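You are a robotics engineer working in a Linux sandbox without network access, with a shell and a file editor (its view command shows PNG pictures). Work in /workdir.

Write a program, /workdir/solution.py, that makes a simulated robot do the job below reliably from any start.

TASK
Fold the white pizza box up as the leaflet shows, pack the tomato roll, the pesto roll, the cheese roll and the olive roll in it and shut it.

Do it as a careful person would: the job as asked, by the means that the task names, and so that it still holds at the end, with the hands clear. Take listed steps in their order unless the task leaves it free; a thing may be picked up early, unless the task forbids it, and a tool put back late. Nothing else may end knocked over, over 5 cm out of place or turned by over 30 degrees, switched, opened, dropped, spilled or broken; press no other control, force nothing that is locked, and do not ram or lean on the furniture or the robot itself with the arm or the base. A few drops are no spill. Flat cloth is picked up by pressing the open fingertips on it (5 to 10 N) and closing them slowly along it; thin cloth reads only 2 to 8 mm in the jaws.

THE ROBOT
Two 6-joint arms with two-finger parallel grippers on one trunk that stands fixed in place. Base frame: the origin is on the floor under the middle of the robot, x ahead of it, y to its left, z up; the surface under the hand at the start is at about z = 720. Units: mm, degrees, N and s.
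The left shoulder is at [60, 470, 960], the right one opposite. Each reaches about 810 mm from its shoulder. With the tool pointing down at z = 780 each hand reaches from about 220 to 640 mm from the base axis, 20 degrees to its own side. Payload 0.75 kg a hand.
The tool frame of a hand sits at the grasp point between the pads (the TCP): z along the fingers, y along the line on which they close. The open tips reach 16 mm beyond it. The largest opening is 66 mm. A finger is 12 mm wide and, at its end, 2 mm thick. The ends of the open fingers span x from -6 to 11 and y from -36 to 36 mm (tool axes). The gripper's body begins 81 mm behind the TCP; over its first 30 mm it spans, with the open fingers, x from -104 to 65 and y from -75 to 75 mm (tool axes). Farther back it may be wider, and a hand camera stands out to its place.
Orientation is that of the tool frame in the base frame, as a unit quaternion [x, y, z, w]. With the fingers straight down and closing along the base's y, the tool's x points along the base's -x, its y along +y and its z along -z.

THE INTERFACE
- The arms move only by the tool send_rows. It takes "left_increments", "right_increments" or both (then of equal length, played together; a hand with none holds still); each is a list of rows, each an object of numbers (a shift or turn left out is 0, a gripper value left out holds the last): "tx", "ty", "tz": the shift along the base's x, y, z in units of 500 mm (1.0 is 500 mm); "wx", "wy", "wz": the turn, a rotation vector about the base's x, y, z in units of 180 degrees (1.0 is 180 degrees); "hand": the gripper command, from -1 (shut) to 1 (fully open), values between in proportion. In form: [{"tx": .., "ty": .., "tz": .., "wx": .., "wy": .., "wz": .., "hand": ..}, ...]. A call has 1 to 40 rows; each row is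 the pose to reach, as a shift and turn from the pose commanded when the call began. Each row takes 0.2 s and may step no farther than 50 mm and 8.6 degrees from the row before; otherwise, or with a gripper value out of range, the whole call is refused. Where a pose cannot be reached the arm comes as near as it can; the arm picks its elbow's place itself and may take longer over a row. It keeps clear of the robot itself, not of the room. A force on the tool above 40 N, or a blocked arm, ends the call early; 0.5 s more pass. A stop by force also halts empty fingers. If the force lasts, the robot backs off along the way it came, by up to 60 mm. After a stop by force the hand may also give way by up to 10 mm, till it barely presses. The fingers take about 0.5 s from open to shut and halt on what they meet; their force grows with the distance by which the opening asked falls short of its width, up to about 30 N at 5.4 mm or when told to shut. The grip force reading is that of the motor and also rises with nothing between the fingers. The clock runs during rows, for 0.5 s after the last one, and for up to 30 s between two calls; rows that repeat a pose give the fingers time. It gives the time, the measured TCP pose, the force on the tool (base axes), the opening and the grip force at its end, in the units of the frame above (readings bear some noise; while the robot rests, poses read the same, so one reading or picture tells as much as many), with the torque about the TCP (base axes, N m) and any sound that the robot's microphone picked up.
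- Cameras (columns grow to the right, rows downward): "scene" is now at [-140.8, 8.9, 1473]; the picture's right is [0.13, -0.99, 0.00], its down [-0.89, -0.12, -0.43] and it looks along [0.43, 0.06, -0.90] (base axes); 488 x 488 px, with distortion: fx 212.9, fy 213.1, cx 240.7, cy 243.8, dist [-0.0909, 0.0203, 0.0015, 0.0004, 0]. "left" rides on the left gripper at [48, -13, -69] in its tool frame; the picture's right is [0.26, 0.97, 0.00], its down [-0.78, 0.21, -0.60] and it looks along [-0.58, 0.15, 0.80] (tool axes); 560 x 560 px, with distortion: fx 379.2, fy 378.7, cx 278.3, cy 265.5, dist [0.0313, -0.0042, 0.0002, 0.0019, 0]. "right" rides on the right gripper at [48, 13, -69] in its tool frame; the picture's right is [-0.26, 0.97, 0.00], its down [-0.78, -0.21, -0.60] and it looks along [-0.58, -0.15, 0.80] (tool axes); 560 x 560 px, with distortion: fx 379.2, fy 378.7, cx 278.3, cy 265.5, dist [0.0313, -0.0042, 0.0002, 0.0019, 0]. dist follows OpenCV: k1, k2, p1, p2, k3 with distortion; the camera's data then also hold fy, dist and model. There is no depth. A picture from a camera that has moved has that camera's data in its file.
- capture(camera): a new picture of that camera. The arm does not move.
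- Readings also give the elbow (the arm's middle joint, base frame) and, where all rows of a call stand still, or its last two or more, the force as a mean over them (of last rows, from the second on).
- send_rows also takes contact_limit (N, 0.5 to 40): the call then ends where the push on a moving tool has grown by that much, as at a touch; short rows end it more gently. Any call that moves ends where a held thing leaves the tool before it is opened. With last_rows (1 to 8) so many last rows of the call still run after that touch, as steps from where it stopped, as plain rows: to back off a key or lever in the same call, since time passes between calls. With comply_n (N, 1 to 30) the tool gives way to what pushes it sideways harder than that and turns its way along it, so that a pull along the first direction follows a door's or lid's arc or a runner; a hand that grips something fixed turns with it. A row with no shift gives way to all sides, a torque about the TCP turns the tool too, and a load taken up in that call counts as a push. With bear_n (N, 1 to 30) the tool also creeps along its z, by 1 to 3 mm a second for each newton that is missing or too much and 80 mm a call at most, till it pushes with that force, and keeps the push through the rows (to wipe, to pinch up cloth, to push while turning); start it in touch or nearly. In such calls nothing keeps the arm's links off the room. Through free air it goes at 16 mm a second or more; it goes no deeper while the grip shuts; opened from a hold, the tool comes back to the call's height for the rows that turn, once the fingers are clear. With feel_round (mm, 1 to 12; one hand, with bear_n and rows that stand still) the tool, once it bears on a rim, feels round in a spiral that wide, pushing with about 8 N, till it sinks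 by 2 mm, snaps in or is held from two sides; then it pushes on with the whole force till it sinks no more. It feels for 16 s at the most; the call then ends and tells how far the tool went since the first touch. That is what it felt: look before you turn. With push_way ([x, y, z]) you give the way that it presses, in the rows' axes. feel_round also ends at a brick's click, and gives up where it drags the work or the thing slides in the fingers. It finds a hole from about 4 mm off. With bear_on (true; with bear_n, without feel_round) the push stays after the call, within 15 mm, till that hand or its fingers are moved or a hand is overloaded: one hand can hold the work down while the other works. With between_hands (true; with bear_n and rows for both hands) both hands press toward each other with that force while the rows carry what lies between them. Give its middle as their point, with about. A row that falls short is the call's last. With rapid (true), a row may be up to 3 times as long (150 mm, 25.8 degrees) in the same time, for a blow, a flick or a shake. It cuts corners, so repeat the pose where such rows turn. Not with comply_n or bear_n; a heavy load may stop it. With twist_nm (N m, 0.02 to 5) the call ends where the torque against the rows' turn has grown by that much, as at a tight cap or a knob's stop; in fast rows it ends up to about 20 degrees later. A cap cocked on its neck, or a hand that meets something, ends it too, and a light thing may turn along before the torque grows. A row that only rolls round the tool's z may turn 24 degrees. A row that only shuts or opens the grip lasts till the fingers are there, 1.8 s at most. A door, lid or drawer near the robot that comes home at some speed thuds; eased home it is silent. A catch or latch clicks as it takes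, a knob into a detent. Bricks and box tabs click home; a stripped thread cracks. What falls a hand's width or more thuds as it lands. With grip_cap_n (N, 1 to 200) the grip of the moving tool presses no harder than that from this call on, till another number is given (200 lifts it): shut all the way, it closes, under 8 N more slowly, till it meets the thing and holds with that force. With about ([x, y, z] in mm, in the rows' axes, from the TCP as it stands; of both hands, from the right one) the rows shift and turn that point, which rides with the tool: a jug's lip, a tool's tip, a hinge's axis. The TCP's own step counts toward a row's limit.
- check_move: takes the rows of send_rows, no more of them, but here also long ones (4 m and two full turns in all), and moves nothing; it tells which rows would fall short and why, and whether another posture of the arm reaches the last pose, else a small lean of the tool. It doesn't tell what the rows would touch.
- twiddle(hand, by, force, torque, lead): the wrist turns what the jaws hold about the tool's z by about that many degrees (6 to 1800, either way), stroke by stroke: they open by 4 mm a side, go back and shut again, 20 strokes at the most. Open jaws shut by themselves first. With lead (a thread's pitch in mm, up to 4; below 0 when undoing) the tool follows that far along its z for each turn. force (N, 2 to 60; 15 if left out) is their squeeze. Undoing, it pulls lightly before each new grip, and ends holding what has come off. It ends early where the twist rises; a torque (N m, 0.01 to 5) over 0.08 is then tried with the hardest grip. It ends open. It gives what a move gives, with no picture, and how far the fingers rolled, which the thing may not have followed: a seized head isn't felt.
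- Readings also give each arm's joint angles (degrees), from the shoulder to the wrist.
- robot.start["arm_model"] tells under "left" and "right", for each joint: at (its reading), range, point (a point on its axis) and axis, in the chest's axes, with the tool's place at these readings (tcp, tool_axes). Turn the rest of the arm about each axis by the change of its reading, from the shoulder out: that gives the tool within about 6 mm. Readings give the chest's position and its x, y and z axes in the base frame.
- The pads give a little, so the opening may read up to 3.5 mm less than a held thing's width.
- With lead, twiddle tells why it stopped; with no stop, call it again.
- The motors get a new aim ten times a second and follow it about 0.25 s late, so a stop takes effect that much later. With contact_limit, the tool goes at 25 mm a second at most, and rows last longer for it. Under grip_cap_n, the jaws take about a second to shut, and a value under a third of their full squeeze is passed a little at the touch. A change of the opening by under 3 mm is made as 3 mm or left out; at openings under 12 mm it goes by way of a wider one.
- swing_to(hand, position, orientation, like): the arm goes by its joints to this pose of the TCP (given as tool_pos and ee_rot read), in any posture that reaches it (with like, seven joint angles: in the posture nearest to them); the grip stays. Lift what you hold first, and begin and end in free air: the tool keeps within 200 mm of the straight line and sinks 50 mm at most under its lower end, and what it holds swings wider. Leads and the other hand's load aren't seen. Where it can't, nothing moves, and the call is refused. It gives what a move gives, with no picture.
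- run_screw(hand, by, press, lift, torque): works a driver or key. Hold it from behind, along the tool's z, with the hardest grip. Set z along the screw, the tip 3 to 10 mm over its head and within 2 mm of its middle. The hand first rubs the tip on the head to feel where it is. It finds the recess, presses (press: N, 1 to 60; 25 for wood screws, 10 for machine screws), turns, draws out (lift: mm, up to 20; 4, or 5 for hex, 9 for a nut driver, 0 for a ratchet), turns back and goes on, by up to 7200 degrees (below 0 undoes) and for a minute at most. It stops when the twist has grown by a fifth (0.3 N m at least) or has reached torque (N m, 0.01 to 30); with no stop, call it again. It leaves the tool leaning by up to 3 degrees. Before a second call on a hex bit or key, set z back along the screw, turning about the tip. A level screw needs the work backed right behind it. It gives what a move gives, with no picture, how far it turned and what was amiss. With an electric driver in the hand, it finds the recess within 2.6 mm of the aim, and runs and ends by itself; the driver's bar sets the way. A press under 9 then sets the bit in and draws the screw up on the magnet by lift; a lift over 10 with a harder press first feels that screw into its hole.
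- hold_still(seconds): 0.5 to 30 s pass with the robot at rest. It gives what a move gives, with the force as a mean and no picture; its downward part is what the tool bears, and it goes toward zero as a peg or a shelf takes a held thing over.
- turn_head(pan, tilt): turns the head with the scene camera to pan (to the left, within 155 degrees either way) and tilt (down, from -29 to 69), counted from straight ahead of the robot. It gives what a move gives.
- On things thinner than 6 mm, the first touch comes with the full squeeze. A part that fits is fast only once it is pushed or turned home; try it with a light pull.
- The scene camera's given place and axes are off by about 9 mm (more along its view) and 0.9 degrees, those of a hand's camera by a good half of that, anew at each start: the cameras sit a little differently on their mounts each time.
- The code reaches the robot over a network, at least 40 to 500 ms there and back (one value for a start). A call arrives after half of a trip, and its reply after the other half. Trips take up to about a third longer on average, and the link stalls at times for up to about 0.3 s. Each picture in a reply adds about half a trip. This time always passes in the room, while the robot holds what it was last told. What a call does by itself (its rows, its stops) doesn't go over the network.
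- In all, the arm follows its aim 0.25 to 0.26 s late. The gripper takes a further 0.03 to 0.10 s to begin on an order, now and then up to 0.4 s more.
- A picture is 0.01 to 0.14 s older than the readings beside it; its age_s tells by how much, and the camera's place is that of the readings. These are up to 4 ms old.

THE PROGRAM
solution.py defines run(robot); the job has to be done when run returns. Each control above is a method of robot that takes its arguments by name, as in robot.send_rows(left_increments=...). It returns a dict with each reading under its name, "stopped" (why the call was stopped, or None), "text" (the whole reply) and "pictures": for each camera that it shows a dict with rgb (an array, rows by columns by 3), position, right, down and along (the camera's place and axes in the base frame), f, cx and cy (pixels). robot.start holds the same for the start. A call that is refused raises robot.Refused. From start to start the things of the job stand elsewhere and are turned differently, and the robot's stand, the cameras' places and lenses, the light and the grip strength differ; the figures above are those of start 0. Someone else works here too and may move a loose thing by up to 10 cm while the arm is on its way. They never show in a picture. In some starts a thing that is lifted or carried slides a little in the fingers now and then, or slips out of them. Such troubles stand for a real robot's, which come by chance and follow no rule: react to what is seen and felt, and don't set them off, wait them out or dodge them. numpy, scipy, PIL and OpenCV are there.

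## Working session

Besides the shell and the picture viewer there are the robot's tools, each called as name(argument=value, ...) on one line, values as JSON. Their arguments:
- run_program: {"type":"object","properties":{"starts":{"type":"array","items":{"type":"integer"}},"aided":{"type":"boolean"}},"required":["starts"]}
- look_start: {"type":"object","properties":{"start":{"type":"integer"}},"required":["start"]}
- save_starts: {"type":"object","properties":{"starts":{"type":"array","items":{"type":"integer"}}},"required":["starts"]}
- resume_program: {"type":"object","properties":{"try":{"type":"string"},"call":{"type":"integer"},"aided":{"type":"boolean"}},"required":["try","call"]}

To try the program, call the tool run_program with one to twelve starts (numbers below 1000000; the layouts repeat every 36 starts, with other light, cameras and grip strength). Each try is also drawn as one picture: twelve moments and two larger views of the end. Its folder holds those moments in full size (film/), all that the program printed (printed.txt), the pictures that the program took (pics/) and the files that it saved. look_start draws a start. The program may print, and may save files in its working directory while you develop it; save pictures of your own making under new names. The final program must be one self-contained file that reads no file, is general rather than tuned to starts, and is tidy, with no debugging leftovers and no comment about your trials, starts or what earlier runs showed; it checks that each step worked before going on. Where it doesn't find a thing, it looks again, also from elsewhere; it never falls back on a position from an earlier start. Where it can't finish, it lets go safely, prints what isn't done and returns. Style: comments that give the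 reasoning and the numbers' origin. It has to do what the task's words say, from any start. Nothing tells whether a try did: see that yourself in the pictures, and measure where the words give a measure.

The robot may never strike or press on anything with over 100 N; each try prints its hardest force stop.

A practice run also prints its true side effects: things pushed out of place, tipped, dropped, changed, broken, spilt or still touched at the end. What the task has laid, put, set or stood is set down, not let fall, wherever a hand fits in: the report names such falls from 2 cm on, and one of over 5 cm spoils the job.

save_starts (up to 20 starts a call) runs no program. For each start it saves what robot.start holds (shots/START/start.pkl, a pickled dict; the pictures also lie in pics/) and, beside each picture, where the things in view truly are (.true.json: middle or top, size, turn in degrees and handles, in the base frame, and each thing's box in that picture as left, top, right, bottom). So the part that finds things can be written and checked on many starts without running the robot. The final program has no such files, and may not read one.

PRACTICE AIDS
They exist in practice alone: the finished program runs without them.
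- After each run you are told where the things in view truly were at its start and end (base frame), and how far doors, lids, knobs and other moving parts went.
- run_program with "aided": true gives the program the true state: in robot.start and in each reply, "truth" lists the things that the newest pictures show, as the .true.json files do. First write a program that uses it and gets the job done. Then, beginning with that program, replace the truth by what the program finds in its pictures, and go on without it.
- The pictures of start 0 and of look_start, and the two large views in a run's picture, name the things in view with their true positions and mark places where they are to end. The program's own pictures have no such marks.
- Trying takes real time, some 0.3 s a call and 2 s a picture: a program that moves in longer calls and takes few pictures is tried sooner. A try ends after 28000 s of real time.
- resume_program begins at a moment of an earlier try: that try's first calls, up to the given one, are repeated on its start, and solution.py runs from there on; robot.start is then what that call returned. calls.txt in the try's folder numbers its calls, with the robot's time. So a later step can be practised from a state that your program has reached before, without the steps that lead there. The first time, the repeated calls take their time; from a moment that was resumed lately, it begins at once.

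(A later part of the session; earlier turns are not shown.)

```bash
cd /workdir; cat src/e_job.py
```

```text
# ----------------------------------------------------------------------------------- the job

# To start a flap: mm behind its crease, degrees of tilt off the table, and the grip in N.
NIPS = ((12, 0.7, 15), (12, 0.3, 17), (10, 1.0, 13))
# The double front wall is a narrow wedge, and pulls the sides upright by their ears.
LOCKED = {'front wall': 90, 'wall top': 82, 'inner wall': 98,
          **{name: 89.5 for name in PANELS if name.endswith(('side', 'ear'))}}
UNROLLED = {'front wall': 35, 'wall top': 36, 'inner wall': 56}  # how it rests if its tabs won't hold
SHUT = {'back wall': 90, 'lid': 90, 'lid flap': 90}
SPRUNG = {'back wall': 53, 'lid': 55, 'lid flap': 50}  # how the creases rest if the lid won't hold
SLOTS = ((40, 38), (-40, 38), (40, -32), (-40, -32))  # (u, v) of the rolls in the box


class Job(Bench):
    """The folds. A crease springs back to three fifths of its deepest bend, 88 degrees at most."""

    attempt = 0  # counts the repeats of a stroke
    level = 0  # by how much the right hand's height reads too high at the front wall

    def fold(self, name, enough, work, stroke, *creases):
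        """Repeat a stroke until the crease is seen to rest at enough degrees."""
        for self.attempt in range(8):
            if self.box.angles[name] >= enough * (1 - 0.015 * self.attempt):
                return
            with suppress(Astray):
                self.slide(self.spot_for(work))
                stroke(name)
            self.look(self.left, name, *creases)
        if self.box.angles[name] < 0.85 * enough:
            raise GiveUp(f'the {name} does not stay folded')

    def expect(self, name, angle):
        self.box = self.box.but(angles={name: angle})

    def astride(self, name, way, tilt, out, height, gap, tip):
        """The hand across a crease on the table, tilted inward, with its inner (-1) or outer (1)
        fingertip so far out from the crease and so high over the table."""
        (origin, axes), (sense, along, lean) = self.box.crease(name), way
        return at(origin + axes @ [out, along, height - CARD / 2],
                  axes @ rx(lean) @ ry(-tilt) @ rz(-90 * sense) @ DOWN, tip * sense * gap)

    def nip(self, name):
        """Start a flat flap: one finger stands behind its crease, the other takes it by its cut
        edge, and the hand rocks up on the first."""
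        arm, angle, top = self.left, self.box.angles[name], 32
        # Both fingers hold by friction alone, so a repeat tries another balance between them.
        behind, clear, squeeze = NIPS[self.attempt % len(NIPS)]
        force = 20  # the joints' friction reads as up to 25 N more, and the robot stops at 40
        width, down = ray(angle) @ [PANELS[name].width, CARD / 2], -force * UP
        behind = min(behind, WIDE - width - 5)
        held, gap, shut = width + behind, min(WIDE, width + behind + 7), width - 5

        def standing(way, tilt, out, gap):
            return self.astride(name, way, tilt, out, CARD, gap, -1)

        def tip(which):
            origin, axes = self.box.crease(name)
            return (arm.tip(which * way[0]) - origin) @ axes

        def rock(tilts):
            return {arm: [(standing(way, tilt, out, held), shut, down) for tilt in tilts]}

        way = arm.choose(product((1, -1), (0, -15, -30, 30), [0]),
                         lambda w: [arm.above(standing(w, 0, -behind, gap), 24)]
                         + [standing(w, tilt, -behind, held) for tilt in np.linspace(0, top, 8)],
                         lambda w: abs(w[1]) / 15)
        self.land(arm, lambda: standing(way, 0, -behind, gap), gap, force)
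        # Rocking onto the outer finger shows at what tilt both of them bear.
        out, _, inner_height = tip(-1)
        self.go(arm, self.astride(name, way, -6, out + gap - 0.3, 0, gap, 1), push=down, degrees=3, rest=1)
        level = np.clip(np.degrees((tip(1)[2] - inner_height) / gap), -4.5, -1)
        # That finger would stick on the table, so it closes in a little above it. But its rounded
        # tip gets a full hold on the cut edge only when it has gone right down again.
        self.go(arm, standing(way, level + clear, out, gap), push=down, degrees=3, rest=1)
        self.go(arm, standing(way, level + clear, out, held), opening=shut, grip_cap_n=8, push=down, rest=4)
        out, held = tip(-1)[0], arm.gap
        self.play(rock([level - 0.7] * (3 if angle < 4 else 0) + [*span(level + clear, 2, 1.8)]))
        self.play(rock(span(2, top, 1.8)), grip_cap_n=squeeze)  # now the inner finger bears the whole push
        self.wait(2)
        gaps = np.linspace(arm.gap, min(WIDE, arm.gap + 12), 5)[1:]
        self.play({arm: [(standing(way, top, out, g), g, part * down)
                         for g, part in zip(gaps, (0.5, 0.2, 0, 0))]})
        self.go(arm, moved(arm.goal, 8 * UP), moved(arm.goal, 70 * UP), mm=12, free=True)

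    def sweep(self, name):
        """Get one finger under a started side and push it right over, to 158 degrees."""
        arm, start, width, goal = self.left, self.box.angles[name], PANELS[name].width, 158
        side = np.sign(PANELS[name].crease[0])

        def pose(way, angle, shift=(0, 0)):
            if angle <= 90:  # the finger's inner face bears on the flap's edge
                point = ray(angle) @ [width, CARD / 2], np.clip(width * ray(angle)[1] - 14, 4, width - 11.5)
            else:  # and then its end on the flap's face
                point = (width - 13) * ray(angle) + CARD / 2 * ray(angle - 90) + [0, CARD / 2]
            return self.astride(name, way, np.interp(angle, [90, 160], [-6, -8]), *np.add(point, shift), gap(angle), 1)

        def gap(angle):
            return np.interp(angle, [30, 90], [56, 40])

        def waypoint(angle, share=1):
            out, up = (np.interp(angle, [start, start + 25, 100, 140], [0, 2, 4, 8]) * ray(angle + 90)
                       - np.interp(angle, [40, 60, 80, 110, 130], [2, 1, 4, 4, 0]) * ray(angle))
            return pose(way, angle), gap(angle), share * self.box.crease(name)[1] @ [out, 0, up]

        # The side pushes back with up to 15 N. The nearer to the holding hand that push passes,
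        # the less it turns the blank.
        self.hold(self.right, np.clip(-2 * self.box.spot[2] - 30 * side, -60, 40 - 32 * side), -135, force=16)
        way = arm.choose(product((1, -1), side * np.arange(-65, 11, 15), -side * np.array([0, 12, 24])),
                         lambda w: [pose(w, a) for a in np.linspace(start, goal, 8)],
                         lambda w: side * w[1] / 2 + abs(w[2]) / 6)
        self.hover(arm, lambda: pose(way, start, (8, 75)), gap(start))
        self.go(arm, pose(way, start, (8, 0)), free=True)
        self.go(arm, pose(way, start), push=waypoint(start)[2], mm=4)
        self.play({arm: [waypoint(angle) for angle in span(start, goal, 5)]})
        self.wait(14)  # the crease creeps while it is held
        self.play({arm: [waypoint(angle, (angle - 112) / (goal - 112)) for angle in span(goal, 112, 11)]})
        self.go(arm, pose(way, 90, (12, 3)), pose(way, 90, (12, 67)), mm=12, free=True)
        self.expect(name, 86)

    def bend(self, name, grip, goal, aims, away=None):
        """Pinch a raised flap grip mm from its crease and turn it to goal degrees and back.

        The hand comes from away, or else from the flap's end; aim is its angle to that end.
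        """
        arm, start, rest = self.left, self.box.angles[name], min(88, 0.6 * goal)

        def pose(way, angle):
            (sense, aim), (origin, axes) = way, self.box.crease(name)
            axes = axes @ ry(-angle)
            if away is not None:
                aim *= np.sign(away @ axes[:, 1])
            return at(origin + grip * axes[:, 0], axes @ rz(aim) @ [[0, 0, -1], [-sense, 0, 0], [0, sense, 0]])

        def back(way, angle):
            return -50 * pose(way, angle)[1][:, 2] if away is None else away

        way = arm.choose(product((1, -1), aims),
                         lambda w: [moved(pose(w, start), back(w, start))]
                         + [pose(w, angle) for angle in np.linspace(start, goal, 12)]
                         + [moved(pose(w, rest), back(w, rest))], lambda w: abs(w[1] - aims[0]) / 2)
        self.pinch(arm, lambda: pose(way, start), back(way, start))
        self.go(arm, *(pose(way, angle) for angle in span(start, goal, 6)), mm=30, rest=1)
        self.wait(6)
        self.go(arm, *(pose(way, angle) for angle in span(goal, rest, 6)), mm=30)
        self.grip(arm, 22, rest=1)
        self.go(arm, moved(arm.goal, back(way, rest)), free=True)
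        self.expect(name, rest)

    def get_ready(self):
        self.survey_box()
        self.survey_board()
        for arm in self.arms:
            self.calibrate(arm)
            self.park(arm)
        self.find_table_edge()

    def board_reach(self):
        """How far the board reaches from its middle along y."""
        return 100 * abs(ray(self.board[2])).sum()

    def make_room(self):
        self.look_at_board()
        if self.board[1] + self.board_reach() > BOARD_LIMIT + 10:
            x = max(np.clip(self.board[0], 380, 405), self.edge + 100)
            self.slide_board(np.array([x, BOARD_LIMIT - self.board_reach(), self.board[2]]))
        self.park(self.right)

    def raise_sides(self):
        self.look(self.left)
        for side in ('far', 'near'):
            name = side + ' side'
            self.fold(name, 10, 'start ' + name, self.nip)
            # The deep fold bends the ears back a little, where they meet the front and back walls.
            self.fold(name, 83, name, self.sweep, side + ' front ear', side + ' back ear')
            self.withdraw(self.right)

    def turn_in_ears(self):
        def stroke(name):
            # The right hand holds the far corner of the inner wall for the near ears, and so on.
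            self.hold(self.right, 70 if 'near' in name else -55, -175, 30)
            self.bend(name, 42, 158, (90, 80, 100, 70, 110), 65 * UP)

        for side, end in product(('near', 'far'), ('front', 'back')):
            self.fold(f'{side} {end} ear', 82, 'ears', stroke)
        self.withdraw(self.right)

    def start_inner_wall(self):
        self.fold('inner wall', 11, 'ears', self.nip)
        self.slide(self.spot_for('front wall'))
        self.park(self.left)
        self.calibrate(self.right)  # now that the box is near it

    def roll_front(self):
        """Lift the front wall from below, roll it over the ears and pinch it together."""
        arm, start, bent = self.right, self.box.angles['front wall'], self.box.angles['inner wall']

        def face(wall, top, inner, distance):
            return outer_face(-1, (51.1, 6.9, distance), (wall, top, inner))

        def press(wall, top, inner, distance, gap, push, below=0):
            return face(wall, top, inner, distance) - [0, below], 40, gap, push

        def straddle(top, inner, distance, height, push):
            """The rear finger on the inner wall, the front one against the front wall."""
            point = face(90, top, inner, distance)
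            return point, bearing(point - [-95.5, height]), np.hypot(*(point - [-95.5, height])), push

        # Each step: the rear fingertip's (v, z), the lean, the opening and the push along (v, z).
        if self.box.angles['wall top'] < 10:
            edge = face(start, 0, bent, 49.5)
            under = min(edge[1] - 3, 9)
            lift = [(edge - [12, under], 40, 0, (0, 0)), (edge - [-4, under], 40, 0, (0, 0))]
            lift += [press(wall, 6, bent + 10, 42, 0, ray(55 - wall), share * under)
                     for wall, share in ((8, 1), (16, 1), (25, 0.9), (35, 0.7), (45, 0.4)) if wall > start]
            lift += [press(58, 6, bent + 10, 36, 0, (1, -1)), press(72, 6, bent + 10, 25, 10, (2, -2.5)),
                     press(82, 6, bent + 8, 17, 20, (2, -4)), press(89, 6, bent + 6, 15, 30, (1.5, -4))]
        else:  # it has been rolled before and has sprung open
            lift = [(outer_face(-1, [51], [start]) - [22, 4], 40, 0, (0, 0))]
            lift += [(outer_face(-1, [47], [wall]), 40, max(0, wall - 55), (1, 0)) for wall in span(start, 85, 10)]
            lift += [((-97, 62), 40, 30, (0, 0)), ((-80, 62), 40, 30, (0, 0))]
        # Of two creases the one with more torque gives way. That has to be the wall top's, which
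        # also presses the ears down: hence the short lever. Over 3 N along v would cave the wall in.
        lift += [press(90, 25, 35, 13, 34, (2.5, -6)), press(90, 50, 35, 13, 34, (0, -9)),
                 press(90, 70, 35, 13, 34, (-1.5, -10)), press(90, 90, 30, 13, 34, (-1.5, -12))]
        tuck = [straddle(90, 25, 16, 27, (1, -5)), straddle(94, 35, 24, 25, (1, -4)),
                straddle(95, 46, 32, 21, (0, -3)), straddle(95, 54, 40, 14, (0, -3)),
                ((-65, 6), 0, 30.5, (0, -2))]

        def waypoints(way, steps):
            spin, side_lean = way
            return [(self.across(np.add(point, [0, self.level]), spin, lean, side_lean * max(0, 1 - lean / 46), gap),
                     gap, rz(self.box.spot[2]) @ [0, *push]) for point, lean, gap, push in steps]

        self.hold(self.left, 0, 65)
        way = arm.choose(product((0, 180), (0, 10, 20)),
                         lambda w: [waypoint[0] for waypoint in waypoints(w, lift + tuck)], lambda w: w[1] / 3)
        if start < 5:  # the lever needs the height more exactly than the camera gives it
            self.land(arm, lambda: self.across((-112, CARD + 1), way[0], 40), 0, 3)
            self.level = np.clip(arm.tip()[2] - TABLE - CARD - 1, -5, 5)
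            self.go(arm, self.across((-140, 45), way[0], 40), free=True)
        self.hover(arm, lambda: moved(waypoints(way, lift)[0][0], 60 * UP), 0)
        self.go(arm, waypoints(way, lift)[0][0], free=True)
        self.trace(arm, waypoints(way, lift[1:]))
        self.wait(4)
        self.trace(arm, waypoints(way, tuck))
        for gap, height in ((26, 6), (20, 6.5), (14, 7), (0, 8)):
            middle = -95.5 + max(gap, 10) / 2, height + self.level
            self.go(arm, self.across(middle, way[0], 0, way[1]), opening=gap, rest=2)
        self.box = self.box.but(angles=LOCKED)
        return way

    def seat_front(self, way):
        """Work the inner wall's tabs to their slots, from a pinch low on the double wall."""
        arm = self.right
        for cap in (6, 2.5):
            self.grip(arm, 0, cap, rest=5)
        for cap in (200, 5):
            self.grip(arm, 0, cap, rest=3)
            for lean in (-3, -6, 0):
                self.go(arm, self.across((-90.5, 8), way[0], lean, way[1]), push=-4 * UP, rest=2)
        self.grip(arm, 18, rest=3)
        self.rise(arm)

    def press_front(self):
        arm = self.right
        spin = arm.choose((90, -90), lambda k: [self.across((-87, 55), k)])
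        self.land(arm, lambda: self.across((-87, 55), spin), 60, 4)
        for force in (10, 18):
            self.go(arm, self.across((-87, 53), spin), push=-force * UP, rest=2)
        self.rise(arm, 50)

    def front_stands(self, arm):
        self.look(arm, 'front wall', 'inner wall', or_else=UNROLLED)
        if self.box.angles['front wall'] > 80:
            self.box = self.box.but(angles=LOCKED)
        return self.box.angles['front wall'] > 80

    def lock_front(self):
        """The tabs click as they take."""
        self.clicks, way = 0, None
        for _ in range(6):
            with suppress(Astray):
                if self.box.angles['front wall'] < 80:
                    self.slide(self.spot_for('front wall'))
                    way = self.roll_front()
                else:
                    self.pinch(self.right, lambda: self.across((-90.5, 8), way[0], 0, way[1]), 70 * UP)
                self.seat_front(way)
                if self.clicks or self.front_stands(self.right):
                    self.press_front()
            if self.clicks:
                break
        self.rise(self.left)
        self.park(self.right)
        if not self.front_stands(self.left):
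            raise GiveUp('the front wall does not lock')

    def lift_lid(self, name):
        """Get under the lid's started flap and raise the back wall, which then rests a third up."""
        arm, bent = self.left, self.box.angles['lid flap']
        start = self.box.angles[name]

        def face(wall, lid, flap, distance):
            return outer_face(1, (51, 178, distance), (wall, lid, flap))

        edge = face(start, 0, bent, 41.5)
        under = min(edge[1] - 3, 9)
        steps = [(edge + [12, -under], 40), (edge + [-5, -under], 40)]
        steps += [(face(wall, min(wall, 8), bent + 2, distance) - [0, share * under], np.interp(wall, [10, 50], [40, 55]))
                  for wall, share, distance in ((4, 1, 38), (10, 1, 38), (18, 1, 38), (28, 0.8, 38), (38, 0.5, 38),
                                                (48, 0.2, 34), (58, 0, 26), (68, 0, 14), (78, 0, 1), (86, 0, 1), (92, 0, 1))
                  if wall > start]

        def poses(spin):
            return [self.across(point, spin, -lean) for point, lean in steps]

        self.take_front()
        spin = arm.choose((0, 180), poses)
        self.hover(arm, lambda: moved(poses(spin)[0], 70 * UP), 0)
        self.go(arm, poses(spin)[0], free=True)
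        self.go(arm, poses(spin)[1], mm=5)
        self.go(arm, *poses(spin)[2:], mm=12)
        self.wait(6)
        self.go(arm, *(moved(arm.goal, rz(self.box.spot[2]) @ [0, v, z]) for v, z in ((60, 10), (130, 5), (170, 5))))
        self.expect(name, 34)

    def raise_back(self):
        self.fold('lid flap', 10, 'front wall', self.nip)
        self.fold('back wall', 24, 'back wall', self.lift_lid, 'lid', 'lid flap')

    def fold_lid_flaps(self):
        def wing(name):
            self.take_front()
            self.bend(name, 33, 164, (60, 65), 75 * self.box.crease('lid flap')[1][:, 0])
            self.expect('lid flap', 0)  # the hand has brushed it back

        def flap(name):
            self.take_front()
            self.look(self.left, name, 'back wall')
            self.bend(name, 16, 130, (0, 15, -15, 30, -30))

        for name in ('far wing', 'near wing'):
            self.fold(name, 84, name, wing, 'back wall')
        self.fold('lid flap', 70, 'rolls', flap)
        self.park(self.left)
        self.withdraw(self.right)

    def rolls_in(self, view, spot, reach, height):
        """The middle of the underside of each roll that lies on a surface of this height."""
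        def surface(top):
            on_board, in_box = ((abs((top[:2] - where[:2]) @ rz(where[2])[:2, :2]) < BOARD_HALF).all()
                                for where in (self.board, self.box.spot))
            return BOARD_HEIGHT if on_board else CARD if in_box else 0

        tops = find_rolls(view, place(spot, [0, 0, height + ROLL_HEIGHT]), reach, 0.31 if height else 0.4)
        return [top - ROLL_HEIGHT * UP for _, top in tops if surface(top) == height]

    def packed_rolls(self):
        self.look(self.right)
        return self.rolls_in(self.shoot(self.right), self.box.spot, 150, CARD)

    def loose_rolls(self):
        """The rolls on the table, else those on the board; sought farther afield if there are none."""
        def found(view, spot, reach):
            return self.rolls_in(view, spot, reach, 0) + self.rolls_in(view, spot, reach, BOARD_HEIGHT)

        rolls = found(self.look_at_board(), self.board, 260)
        for spot in (self.board, (self.board + self.box.spot) / 2):
            for view in self.views(self.right, place(spot, [0, 0, 0]), 0 if rolls else 3):
                rolls = rolls or found(view, spot, 320)
        return rolls

    def move_roll(self, source, slot, others):
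        """Carry a roll to (u, v) in the box, past the other rolls; tells if it was set down."""
        arm, target = self.right, place(self.box.spot, [*slot, CARD + 1])
        rim = np.array([[*ROLL_RADIUS * ray(k), ROLL_HEIGHT] for k in range(0, 360, 15)])
        solid = np.vstack([self.box.cloud(1), board_edges(self.board)[0] + BOARD_HEIGHT / 2 * UP]
                          + [other + rim for other in others])
        solid = solid[solid[:, 2] > TABLE + CARD + 3]

        def around(point, heading, lean, height=0):
            """The hand round a roll, its lower corner 3.5 mm above the roll's underside."""
            axes = rz(arm.heading(point) + heading) @ ry(-lean) @ DOWN
            sink = 8.5 - 6 * ray(lean)[1]
            return at(point + (12 + height) * UP + axes[:, 2] * sink / ray(lean)[0], axes)

        @cache
        def cramp(end, heading, lean):
            """How awkward a grasp is at the source (0) or the target (1), and how near to things."""
            position, axes = pose = around((source, target)[end], heading, lean)
            apart = solid - (position + OPEN_HAND @ axes.T)[:, None]
            room = np.hypot(*apart[apart[..., 2] > -2][:, :2].T).min(initial=12)
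            return arm.strain([pose, moved(pose, 65 * UP)]) + abs(heading) / 10 + (12 - room) ** 2

        # The hand keeps its lean on the way, so that the roll stays level.
        spins = range(-150, 151, 10)
        heading, lean = min(product(range(-90, 91, 10), range(0, 36, 5)),
                            key=lambda w: cramp(1, *w) + min(cramp(0, k, w[1]) for k in spins) + w[1] / 3)
        over_box = around(target, heading, lean, 62)
        spin = arm.choose(spins, lambda k: line(around(source, k, lean, 54), over_box, 40, 15),
                          lambda k: cramp(0, k, lean))
        self.move_to(arm, around(source, spin, lean, 65))
        for reach in (25, 10):  # it may be moved while the hand is on its way
            near = [top for _, top in find_rolls(self.shoot(arm), source + ROLL_HEIGHT * UP, 60)
                    if np.hypot(*(top - source)[:2]) < reach]
            if not near:
                self.rise(arm, 40)
                raise Astray
            source = near[0] - ROLL_HEIGHT * UP
            self.go(arm, around(source, spin, lean, 25), free=True)
        self.feel_down(arm, around(source, spin, lean, 7.5))
        self.go(arm, around(source, spin, lean), mm=5, free=True)
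        # Dough keeps a dent from 7 N on, and the grip overshoots a little as it touches.
        self.grip(arm, 0, 3.5, rest=6)
        carry = ((around(source, spin, lean, TABLE + 66 - source[2]), 15), (over_box, 20),
                 (around(target, heading, lean, 12), 15), (around(target, heading, lean), 4))
        for pose, mm in carry:
            if arm.gap > ROLL_RADIUS * 1.5:
                self.go(arm, pose, mm=mm, free=mm > 4, carrying=True, grip_cap_n=5)
        set_down = arm.gap > ROLL_RADIUS * 1.5
        self.grip(arm, 62, 3.5)
        self.rise(arm)
        return set_down

    def pack(self):
        set_down, tries = [], 0  # (u, v) of the rolls that were set down in the box

        def in_box(roll):
            return ((roll - place(self.box.spot, [0, 0, 0])) @ rz(self.box.spot[2]))[:2]

        for _ in range(12):
            packed = self.packed_rolls()
            # A roll that has slipped and fallen into the box is taken up again and set down.
            packed.sort(key=lambda roll: -min((np.hypot(*(in_box(roll) - spot)) for spot in set_down), default=0))
            tries = tries + 1 if len(packed) > len(set_down) else 0
            if tries > 2:
                set_down = list(map(in_box, packed))
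            fallen = len(packed) > len(set_down)
            rolls = packed if fallen else (self.loose_rolls() if len(packed) < len(ROLLS) else [])
            if not rolls:
                break
            others = packed[1:] if fallen else packed + rolls[1:]

            def crowding(slot):
                return sum(max(0, 66 - np.hypot(*(in_box(roll) - slot))) for roll in others)

            slot = min((np.add(slot, shift) for slot in SLOTS for shift in product((0, -10, 10), repeat=2)),
                       key=crowding)
            with suppress(Astray):
                if self.move_roll(rolls[0], slot, others):
                    set_down.append(slot)
        if len(packed) < len(ROLLS):
            raise GiveUp(f'only {len(packed)} of the rolls are in the box')

    def close_lid(self):
        """The left hand pushes the lid over; the right one holds the box, then guides the flap in."""
        left, right, start, lead = self.left, self.right, self.box.angles['back wall'], 0

        def face(angle, distance):  # the back wall takes the first 90 degrees, the lid the rest
            return outer_face(1, (51, distance), (min(angle, 90), max(angle - 90, 0)))

        def brace(angle):
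            """One finger presses the lid near its crease, the other backs the back wall."""
            v, z = [95.5, 35] - face(angle, 50)
            return face(angle, 50) + [0, lead], bearing([v, -z]), np.hypot(v, z)

        def pushing(spin, point, lean, gap):
            return self.across(point, spin, -lean, gap=-gap), gap, NO_PUSH

        def horn(point, corner=-1):
            """The right hand with the upper (1) or lower (-1) corner of its fingers' ends at (v, z)."""
            return self.across(point - corner * 6 * ray(42), horn_spin, 42)

        def on_flap(angle, flap):
            """On the flap's outside, 25 mm from its crease or else just over the front wall."""
            root, point = (outer_face(1, (51, 178, d), (90, angle - 90, flap)) for d in (1, 25))
            return horn(point + (root - point) * max(0, 67 - point[1]) / (root[1] - point[1]), 1)

        def lower(angle, guided=False):
            """The soft wrist trails by up to 10 mm under the creases' load, so it is led by that."""
            nonlocal lead
            self.play({left: [pushing(spin, *brace(angle))],
                       **({right: [(on_flap(min(angle, 171), 101), 40, NO_PUSH)]} if guided else {})})
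            miss = TABLE + face(angle, 50)[1] - left.tip(-ray(spin)[0])[2]
            lead = np.clip(lead + 0.7 * miss, -14, 3)

        steps = [(face(start, 166) + 25 * ray(start - 90) + [25, 0], 50, 0),
                 (face(start, 166) + 8 * ray(start - 90), 50, 0), (face(start + 8, 166), 50, 0)]
        steps += [(face(angle, distance), lean, gap) for angle, distance, lean, gap in (
            (52, 166, 50, 0), (62, 160, 50, 0), (72, 150, 50, 0), (84, 135, 50, 0), (96, 118, 50, 0),
            (108, 95, 50, 20), (120, 72, 48, 40), (132, 56, 45, 58), (144, 50, 42, 62), (155, 50, 38, 62))
            if angle > start + 8]
        horn_spin = right.choose((90, -90), lambda k: [self.across((-86, z), k, 42) for z in (58, 110)])
        self.land(right, lambda: horn([-91, 54]), 40, 8)
        spin = left.choose((0, 180), lambda k: [pushing(k, *step)[0] for step in steps + [brace(180)]])
        first, behind = pushing(spin, *steps[0])[0], rz(self.box.spot[2]) @ [0, 30, 0]
        self.move_to(left, moved(first, behind + 130 * UP), 0)
        self.go(left, moved(first, behind + 10 * UP), first, free=True)
        self.trace(left, [pushing(spin, *step) for step in steps[1:]], mm=10)
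        self.go(right, horn([-97, 62]), horn([-135, 76]), mm=10)
        for angle in (156, 158, 160, 160):
            lower(angle)
        # The flap rests short of a right angle, and needs 7 degrees more than one to clear the wall.
        flaps = np.linspace(self.box.angles['lid flap'] - 30, 101, 8)
        self.go(right, moved(on_flap(160, flaps[0]), -0.6 * behind), free=True)
        self.go(right, *(on_flap(160, flap) for flap in flaps), mm=6)
        for angle in (160, 162, 164, 166, 168, 170, 172, 173):
            lower(angle, True)
        self.go(right, horn([-115, 66]), mm=8)
        for angle in (175, 177, 179):
            lower(angle)
        self.go(right, horn([-115, 82]), horn([-74, 74]), mm=12)
        self.go(right, horn([-74, 53]), mm=4)
        self.go(right, right.goal, push=-8 * UP, rest=2)
        self.wait(10)
        # The hands leave on ways that would also clear a lid that springs up again.
        self.box = self.box.but(angles=SPRUNG)
        self.rise(left, 110)
        self.park(left)
        self.go(right, horn([-80, 66]), horn([-150, 110]), mm=6)
        self.park(right)

    def shut(self):
        for _ in range(4):
            with suppress(Astray):
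                self.slide(self.spot_for('rolls'))
                self.look(self.left, 'back wall', 'lid', 'lid flap')
                self.close_lid()
                self.look(self.left, 'lid', 'back wall', 'lid flap', or_else=SHUT)
            if self.box.angles['back wall'] + self.box.angles['lid'] > 175:
                return
        raise GiveUp('the lid does not stay shut')

    def put_board_back(self):
        if self.board_home is None:
            return
        clear = self.board_home[1] + self.board_reach() + 130
        if self.box.spot[1] < clear:
            self.slide(np.array([self.box.spot[0], clear + 10, self.box.spot[2]]))
        self.park(self.left)
        self.slide_board(self.board_home)

    def steps(self):
        return (self.get_ready, self.make_room, self.raise_sides, self.turn_in_ears, self.start_inner_wall,
                self.lock_front, self.raise_back, self.fold_lid_flaps, self.pack, self.shut, self.put_board_back)


def run(robot):
    job = Job(robot)
    try:
        for step in job.steps():
            step()
        print('The box is folded, packed and shut.')
    except (GiveUp, Astray, robot.Refused) as reason:
        print(f'Not done, from "{step.__name__.replace("_", " ")}" on: {reason}')
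    for arm in job.arms:
        with suppress(GiveUp, robot.Refused):
            job.withdraw(arm)
```

```bash
cd /workdir; cat src/d_bench.py
```

```text
# -------------------------------------------------------------------- looking, holding, moving

# Where the box lies for each piece of work: there both hands reach it, and stay clear of each
# other, of the robot's platform and of the leaflet. The third number is how far inside the
# table's near edge its middle has to be, for the fingers to have the table under them.
SPOTS = {'start far side': (385, 225, 75), 'far side': (385, 225, 75),
         'start near side': (445, 230, 172), 'near side': (425, 230, 75),
         'ears': (412, 258, 75), 'front wall': (392, 78, 75), 'back wall': (420, 40, 75),
         'far wing': (385, 20, 50), 'near wing': (460, 20, 75), 'rolls': (420, 12, 100)}
PARKED = {side: (shoulder + [280, 0, 60], DOWN) for side, shoulder in SHOULDER.items()}
BOARD_LIMIT = -160  # at those spots the blank and the right hand need the table down to this y


class Bench(Rig):
    """The arms, and what they know of the things on the table."""

    def __init__(self, robot):
        super().__init__(robot)
        self.box, self.board = Box((430, 200, 0)), np.array([430, -150, 0.0])  # first guesses
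        self.edge = 0  # the x of the table's near edge
        self.board_home = None  # where the board stood, once it has been moved
        for arm in self.arms:
            arm.lens = View(robot.start['pictures'][arm.side], arm)  # to foresee what it would show
        self.wall_grip = None  # (spin, side lean) while the right hand pinches the front wall

    def obstacles(self):
        rolls = np.mgrid[-90:91:30, -90:91:30, 32:33].reshape(3, -1).T
        return np.vstack([self.box.cloud(), place(self.board, rolls)])

    def spot_for(self, work):
        x, y, inside = SPOTS[work]
        return np.array([max(x, self.edge + inside), y, 0])

    def make_way(self, arm, way):
        """Park the other hand if it is idle and would be close to this one at these joint angles."""
        if not arm.other.at_work() and any(arm.apart(q) < 15 for q in way if q is not None):
            self.travel(arm.other, PARKED[arm.other.side], self.obstacles(), WIDE)

    def move_to(self, arm, pose, opening=WIDE):
        for _ in range(3):
            self.make_way(arm, self.route(arm, pose, self.obstacles()))
            self.travel(arm, pose, self.obstacles(), opening)
            if np.linalg.norm(arm.pose()[0] - pose[0]) < 30:
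                return
            self.rise(arm, 40)
        raise GiveUp(f'the {arm.side} hand does not get to {pose[0].round()}')

    def park(self, arm):
        self.move_to(arm, PARKED[arm.side])

    def rise(self, arm, height=70):
        arm.goal = arm.pose()[0], arm.goal[1]
        self.make_way(arm, [inverse(arm.side, moved(arm.goal, z * UP), arm.q) for z in (0, height)])
        self.go(arm, moved(arm.goal, height * UP), free=True)

    def shoot(self, arm):
        return View(self.robot.capture(camera=arm.side)['pictures'][arm.side], arm)

    def viewpoints(self, arm, target):
        """Poses from which the hand's camera faces target: the easiest, then ever other ones."""
        obstacles, poses, costs = self.obstacles(), [], []
        margin = 40 if arm.other.at_work() else 0  # the robot itself keeps up to 30 mm between its arms
        for heading, pitch, distance in product(range(-90, 91, 30), range(-25, 36, 15),
                                                (270, 330, 400, 480, 570, 680)):
            axes = rz(arm.heading(target) + heading) @ ry(pitch) @ DOWN
            position = target - axes @ (arm.mount[0] + arm.mount[1][:, 2] * distance)
            # The leaflet stands at the table's far side, so the hand keeps to the near half.
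            if position[0] < 480 and np.linalg.norm(obstacles - position, axis=1).min() > 90:
                poses.append((position, axes))
                costs.append(arm.strain(poses[-1:], margin) + abs(heading) / 6 + abs(pitch - 5) / 3
                             + abs(distance - 330) / 8)
        unlike = np.full(len(poses), 60.0)
        while poses and min(costs) < np.inf:
            best = int(np.argmin(costs - unlike))
            yield poses[best]
            costs[best] = np.inf
            turns = [np.linalg.norm(rotvec(axes @ poses[best][1].T)) for _, axes in poses]
            unlike = np.minimum(unlike, turns)

    def view_from(self, arm, pose):
        with suppress(GiveUp):  # a picture from as near as the hand gets may do as well
            self.move_to(arm, pose)
        return self.shoot(arm)

    def views(self, arm, target, count):
        return (self.view_from(arm, pose) for pose in islice(self.viewpoints(arm, target), count))

    def head_views(self):
        for arm in self.arms:
            self.withdraw(arm)
        for pan in (None, 0, 30, -30):
            if pan is not None:
                self.robot.turn_head(pan=pan, tilt=60)
            yield View(self.robot.capture(camera='scene')['pictures']['scene'])

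    def survey_box(self):
        """Find the box roughly, with the head's camera."""
        box = self.box.but((430, 200, 0))
        for view in self.head_views():
            score, spot = view.search(view.white, view.box_edges(box), box.spot, 260, range(-60, 61, 4), 11)
            if score > 0.35:
                self.box = box.but(view.fit(box.but(spot), reaches=(3, 2))[0].spot)
                return
        raise GiveUp('the box is not to be seen')

    def survey_board(self):
        best = 0, None
        for view in self.head_views():
            best = max(best, find_board(view, (430, -150), 240), key=lambda b: b[0])
            if best[0] > 0.55:  # other things score up to 0.5
                break
        self.board = best[1]

    def find_table_edge(self):
        """The nearest line along y from which on the head's picture is a third brighter."""
        view = View(self.robot.capture(camera='scene')['pictures']['scene'])
        # That camera is off by up to 25 mm on the table; the box, whose spot is known, shows by how much.
        seen = view.search(view.white, view.box_edges(self.box), self.box.spot, 44, range(-4, 5, 2), 4)[1]
        off = np.clip(seen[0] - self.box.spot[0], -25, 25)
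        grid, rgb = view.from_above(np.array([420 + off, 200, TABLE]), 400, 4)
        brightness, x = np.log(rgb[..., 0] + 10), grid[:-3, 0, 0] + 6 - off
        rise = np.median(brightness[3:] - brightness[:-3], 1)
        self.edge = x[(rise > 0.3) & (x < self.box.spot[0] - 80) & (x < 400)].max(initial=0)

    def calibrate(self, arm):
        """Find an arm's errors from seven pictures of the card that lies flat."""
        # The joints read up to a few degrees wrong, the wrist's most. The camera sits some
        # millimetres off on its mount, most along its view, and half a degree askew.
        usual = np.array([1, 1, 1, 3, 3, 3, 4, 4, 7, 0.5, 0.5, 0.5])

        def misses(x):
            return np.concatenate([x[:12] / usual, (x[12:] - self.box.spot) / doubt] + [
                0.5 * ((view.pixels(place(x[12:], points), view.corrected(x[:12])) - pixels) * normals).sum(1)
                for view, points, pixels, normals in seen])

        for _ in range(3):
            # The left arm sets the frame, and the right one is brought to agree with it.
            doubt = np.array([40, 40, 10] if arm is self.left else [2, 2, 0.4])
            seen, x = [], np.r_[arm.errors, self.box.spot]
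            for view in self.views(arm, place(self.box.spot, [0, -20, 0]), 7):
                arm.lens.open |= view.open  # only the fingers are dark in every picture
                view.camera, box = view.corrected(x[:12]), self.box.but(x[12:])
                view.align(box)
                box, (points, pixels, normals), counts = view.fit(box, (), (20, 10, 5, 3), 3, 15)
                flat = points[:, 2] < TABLE + CARD + 1
                if flat.sum() > 40 and counts[0].sum() > 0.5 * counts[1].sum():
                    points = (points - place(box.spot, [0, 0, 0])) @ rz(box.spot[2])
                    seen.append((view, points[flat], pixels[flat], normals[flat]))
                    x = least_squares(misses, x, max_nfev=8).x
            if len(seen) >= 4 and np.percentile(abs(misses(x)), 90) < 2 and abs(misses(x)[12:15]).max() < 8:
                arm.errors, self.box = x[:12], self.box.but(x[12:])
                arm.goal = forward(arm.side, arm.aim + arm.errors[:6])
                return
            # The pictures disagree: the box has been moved between them.
            self.survey_box() if arm is self.left else self.look(self.left)
        raise GiveUp(f'the {arm.side} camera does not show the box clearly')

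    def look(self, arm, *creases, or_else=None):
        """Measure the box's spot and these creases with a hand's camera; the first has to show.

        The creases may also have the angles or_else, instead of those expected.
        """
        def vagueness(pose):
            arm.lens.camera = pose[0] + pose[1] @ arm.mount[0], pose[1] @ arm.mount[1]
            return arm.lens.vagueness(self.box, creases[:1])

        for _ in range(2):
            middle, crease = (self.box.crease(name)[0] for name in ('floor', (creases + ('floor',))[0]))
            poses = list(islice(self.viewpoints(arm, 0.3 * middle + 0.7 * crease), 12))
            # The easier viewpoints come first, and get a start of 8 % each.
            for k in np.argsort([vagueness(pose) * 1.08 ** k for k, pose in enumerate(poses)])[:3]:
                view = self.view_from(arm, poses[k])
                guesses = [self.box, self.box.but(angles=or_else)] if or_else else [self.box]
                for reach in (20, 130):
                    share, box = max((view.locate(guess, creases, reach) for guess in guesses), key=lambda b: b[0])
                    if share > 0.6:
                        self.box = box
                        return
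            self.survey_box()
        raise GiveUp(f'the {(creases + ("box",))[0]} is not to be seen')

    def look_at_board(self):
        """One clear picture of the board will do, or two dim ones that agree."""
        spots = []
        for _ in range(3):
            for view in self.views(self.right, place(self.board, [0, 0, BOARD_HEIGHT]), 3):
                score, spot = find_board(view, self.board, 140)
                if score > 0.55 or score > 0.35 and any(np.hypot(*(spot - old)[:2]) < 15 for old in spots):
                    self.board = spot
                    return view
                spots.append(spot)
            self.survey_board()
        raise GiveUp('the board is not to be seen')

    def hover(self, arm, pose_of, opening):
        """Come to pose_of(), and see from there that the box is still where it was."""
        self.move_to(arm, pose_of(), opening)
        box, _, (found, sought) = self.shoot(arm).fit(self.box, (), (14, 7, 4), 4)
        if found.sum() > max(15, 0.4 * sought.sum()):
            self.box = self.box.but(box.spot)
        elif sought.sum() > 20:
            before = self.box.spot
            self.look(arm)
            if np.hypot(*(self.box.spot - before)[:2]) > 10:
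                raise Astray
            self.move_to(arm, pose_of(), opening)

    def land(self, arm, pose_of, opening, force):
        """Set the fingers down on the box at pose_of() and press with that force."""
        self.hover(arm, lambda: moved(arm.above(pose_of(), 24), 45 * UP), opening)
        self.go(arm, arm.above(pose_of(), 24), free=True)
        self.touch_down(arm, pose_of(), force)

    def feel_down(self, arm, pose):
        """Lower the fingers to 9 mm under the rolls' tops; one in their way gets 5 N at most."""
        self.go(arm, pose, mm=5, free=True)
        if arm.pose()[0][2] > pose[0][2] + 5:
            self.rise(arm)
            raise Astray

    def touch_down(self, arm, pose, force):
        self.go(arm, arm.above(pose, 7), mm=8, free=True)
        self.go(arm, pose, push=-2 * UP, mm=4)
        # The push counts from the height at which the fingers have come to rest.
        self.go(arm, moved(pose, (arm.pose()[0] - pose[0]) * UP), push=-force * UP, rest=1)

    def pinning(self, arm, point):
        """The pose that pins the card down at a point, leaning out of the other hand's way."""
        def pose(way):
            return leaning(point, arm.heading(point) + way[0], way[1])

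        return pose(arm.choose(product((0, -25, 25), range(0, 43, 3)),
                               lambda w: [arm.above(pose(w), 24), pose(w)],
                               lambda w: abs(w[0]) + abs(w[1] - 35) / 2))

    def hold(self, arm, u, v, opening=WIDE, force=10):
        if arm.push.any():
            if np.linalg.norm(arm.tip() - place(self.box.spot, [u, v, CARD])) < 15:
                return
            self.rise(arm)
        self.land(arm, lambda: self.pinning(arm, place(self.box.spot, [u, v, CARD])), opening, force)

    def withdraw(self, arm):
        """Let go of the box and get out of the way."""
        if arm is self.right and self.wall_grip:
            self.grip(arm, 30, rest=1)
            self.wall_grip = None
        if arm.at_work():
            self.rise(arm)
        self.park(arm)

    def across(self, point, spin, lean=0, side_lean=0, gap=0, spot=None):
        """The hand over the box's middle line, with its body leaning toward the front by lean.

        With a spin of 0 or 180 it closes along v, and a gap puts the rear fingertip (below 0,
        the front one) on the point (v, z); with 90 or -90 it closes along u.
        """
        spot = self.box.spot if spot is None else spot
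        axes = rz(spot[2]) @ rx(lean) @ ry(-side_lean) @ rz(spin) @ DOWN
        return at(place(spot, [0, *point]), axes, gap * ray(spin)[0])

    def slide(self, spot):
        """Bring the box to a spot. It can be turned only by a wall, and else keeps its yaw."""
        angles = self.box.angles
        for attempt in range(5):
            off, shut = self.box.spot - spot, angles['lid'] > 75
            by_wall = angles['far side'] > 70 and max(spot[0], self.box.spot[0]) < 485 and not shut
            if np.hypot(*off[:2]) < 10 + 3 * attempt and (abs(off[2]) < 3 + attempt or not by_wall):
                return
            with suppress(Astray):
                if not by_wall:
                    self.drag_box(spot, [0, 45, 54] if shut else [0, 40, CARD], 7 + attempt)
                elif angles['front wall'] > 80:
                    self.carry_by_front(spot)
                else:
                    self.carry_by_side(spot)
            self.look(self.left)
        raise GiveUp('the box does not slide')

    def drag(self, arm, start, end, force, mm):
        """Fingers grip better than the table does, so what they press on comes along."""
        shift = (end[0] - start[0]) * [1, 1, 0]
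        pull = 0.4 * shift / max(np.linalg.norm(shift), 1)
        self.go(arm, moved(end, arm.goal[0] - start[0]), mm=mm, push=force * (pull - UP))
        self.rise(arm)

    def drag_box(self, goal, point, force):
        def pose(spin):
            return at(place(self.box.spot, point), rz(self.box.spot[2] + spin) @ DOWN)

        def shift():
            return np.append(goal[:2] - self.box.spot[:2], 0)

        arm = self.left
        self.withdraw(self.right)
        spin = arm.choose(range(0, 360, 30), lambda k: [arm.above(pose(k), 24), pose(k), moved(pose(k), shift())])
        self.land(arm, lambda: pose(spin), WIDE, force)
        self.drag(arm, pose(spin), moved(pose(spin), shift()), force, 10)
        self.box = self.box.but(self.box.spot + shift())

    def carry_by_side(self, spot):
        def pose(where, way):
            out, spin, v, lean = way
            axes = rz(where[2]) @ ry(4 * out) @ rx(lean) @ rz(spin) @ DOWN
            return at(place(where, [101 * out, v, 28]), axes)

        arm = self.left
        self.withdraw(self.right)
        sides = [out for out, name in ((-1, 'near side'), (1, 'far side')) if self.box.angles[name] > 70]
        way = arm.choose(product(sides, (90, -90), (-60, 0, 60), range(-30, 31, 15)),
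                         lambda w: [pose(where, w) for where in np.linspace(self.box.spot, spot, 3)],
                         lambda w: abs(w[3]) + abs(w[2]) / 20)
        self.pinch(arm, lambda: pose(self.box.spot, way), 70 * UP)
        self.go(arm, pose(spot, way), degrees=4, rest=1)
        self.box = self.box.but(spot)
        self.grip(arm, 30, rest=1)
        self.rise(arm)

    def pinch(self, arm, pose_of, away):
        """Shut the fingers on upright card at pose_of(), coming from away."""
        self.hover(arm, lambda: moved(pose_of(), away), 44)
        self.go(arm, pose_of(), free=True)
        self.grip(arm, 0)

    def take_front(self):
        """Pinch the double front wall, in a way that reaches all the spots for the lid's folds."""
        def pose(way, spot=None):
            return self.across((-90.5, 34), way[0], 0, way[1], spot=spot)

        if not self.wall_grip:
            spots = self.box.spot, self.spot_for('far wing'), self.spot_for('near wing')
            way = self.right.choose(product((0, 180), range(0, 31, 10)),
                                    lambda w: [pose(w, spot) for spot in spots],
                                    lambda w: w[1] / 5)
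            self.pinch(self.right, lambda: pose(way), 70 * UP)
            self.wall_grip = way

    def carry_by_front(self, spot):
        self.take_front()
        spin, side_lean = self.wall_grip
        self.go(self.right, self.across((-90.5, 33.5), spin, 0, side_lean, spot=spot), mm=12, degrees=4, rest=1)
        self.box = self.box.but(spot)

    def slide_board(self, goal):
        for attempt in range(7):
            view = self.look_at_board()
            if np.hypot(*(self.board - goal)[:2]) < 14 + 3 * attempt:
                return
            with suppress(Astray):
                self.drag_board(goal, view, min(10 + 2 * attempt, 16))
        raise GiveUp('the board does not slide')

    def drag_board(self, goal, view, force):
        """Drag the board to a spot, with the shut fingers pressed on it between the rolls."""
        arm, middle = self.right, place(self.board, [0, 0, BOARD_HEIGHT])
        shift = 1.04 * np.append((goal - self.board)[:2], 0)  # the fingers creep by that much
        tops = [top for _, top in find_rolls(view, middle + ROLL_HEIGHT * UP, 140)]
        # The board swings round till its middle trails the fingers, and that is how it is steered.
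        spin, heading = ((goal - self.board)[2] + 45) % 90 - 45, arm.heading(middle + shift / 2)
        steering = rz(bearing(shift) - spin)
        ahead = middle + 30 * steering[:, 0]

        def lean_at(point):
            return arm.choose(range(0, 41, 5), lambda k: [leaning(point + [10, 10, z], heading, k) for z in (0, 80)],
                              lambda k: k / 2)

        lean, last_lean = lean_at(ahead), lean_at(ahead + shift)

        def crowding(point):
            fingers = point[:2] - np.outer([0, ROLL_HEIGHT * np.tan(np.radians(lean))], ray(heading))
            return sum(max(0, ROLL_RADIUS + 22 - np.hypot(*(top[:2] - fingers).T).min()) for top in tops)

        point = min(place(self.board, np.mgrid[-60:61:3, -60:61:3, 12:13].reshape(3, -1).T),
                    key=lambda p: 20 * crowding(p) + abs((p - ahead) @ steering) @ [1, 4, 0])
        pose = leaning(point, heading, lean)
        self.move_to(arm, moved(pose, 80 * UP))
        for height in (65, 30):  # the board or a roll may be moved while the hand is on its way
            self.go(arm, arm.above(pose, height), free=True)
            tops = [top for _, top in find_rolls(self.shoot(arm), point + ROLL_HEIGHT * UP, 110)]
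            if crowding(point) > 10:
                self.rise(arm)
                raise Astray
        self.grip(arm, 0)
        self.feel_down(arm, arm.above(pose, 11))
        if self.board_home is None:
            self.board_home = self.board
        self.touch_down(arm, pose, force)
        self.drag(arm, pose, leaning(point + shift, heading + spin, last_lean), force, 8)
        self.board = self.board + shift
```

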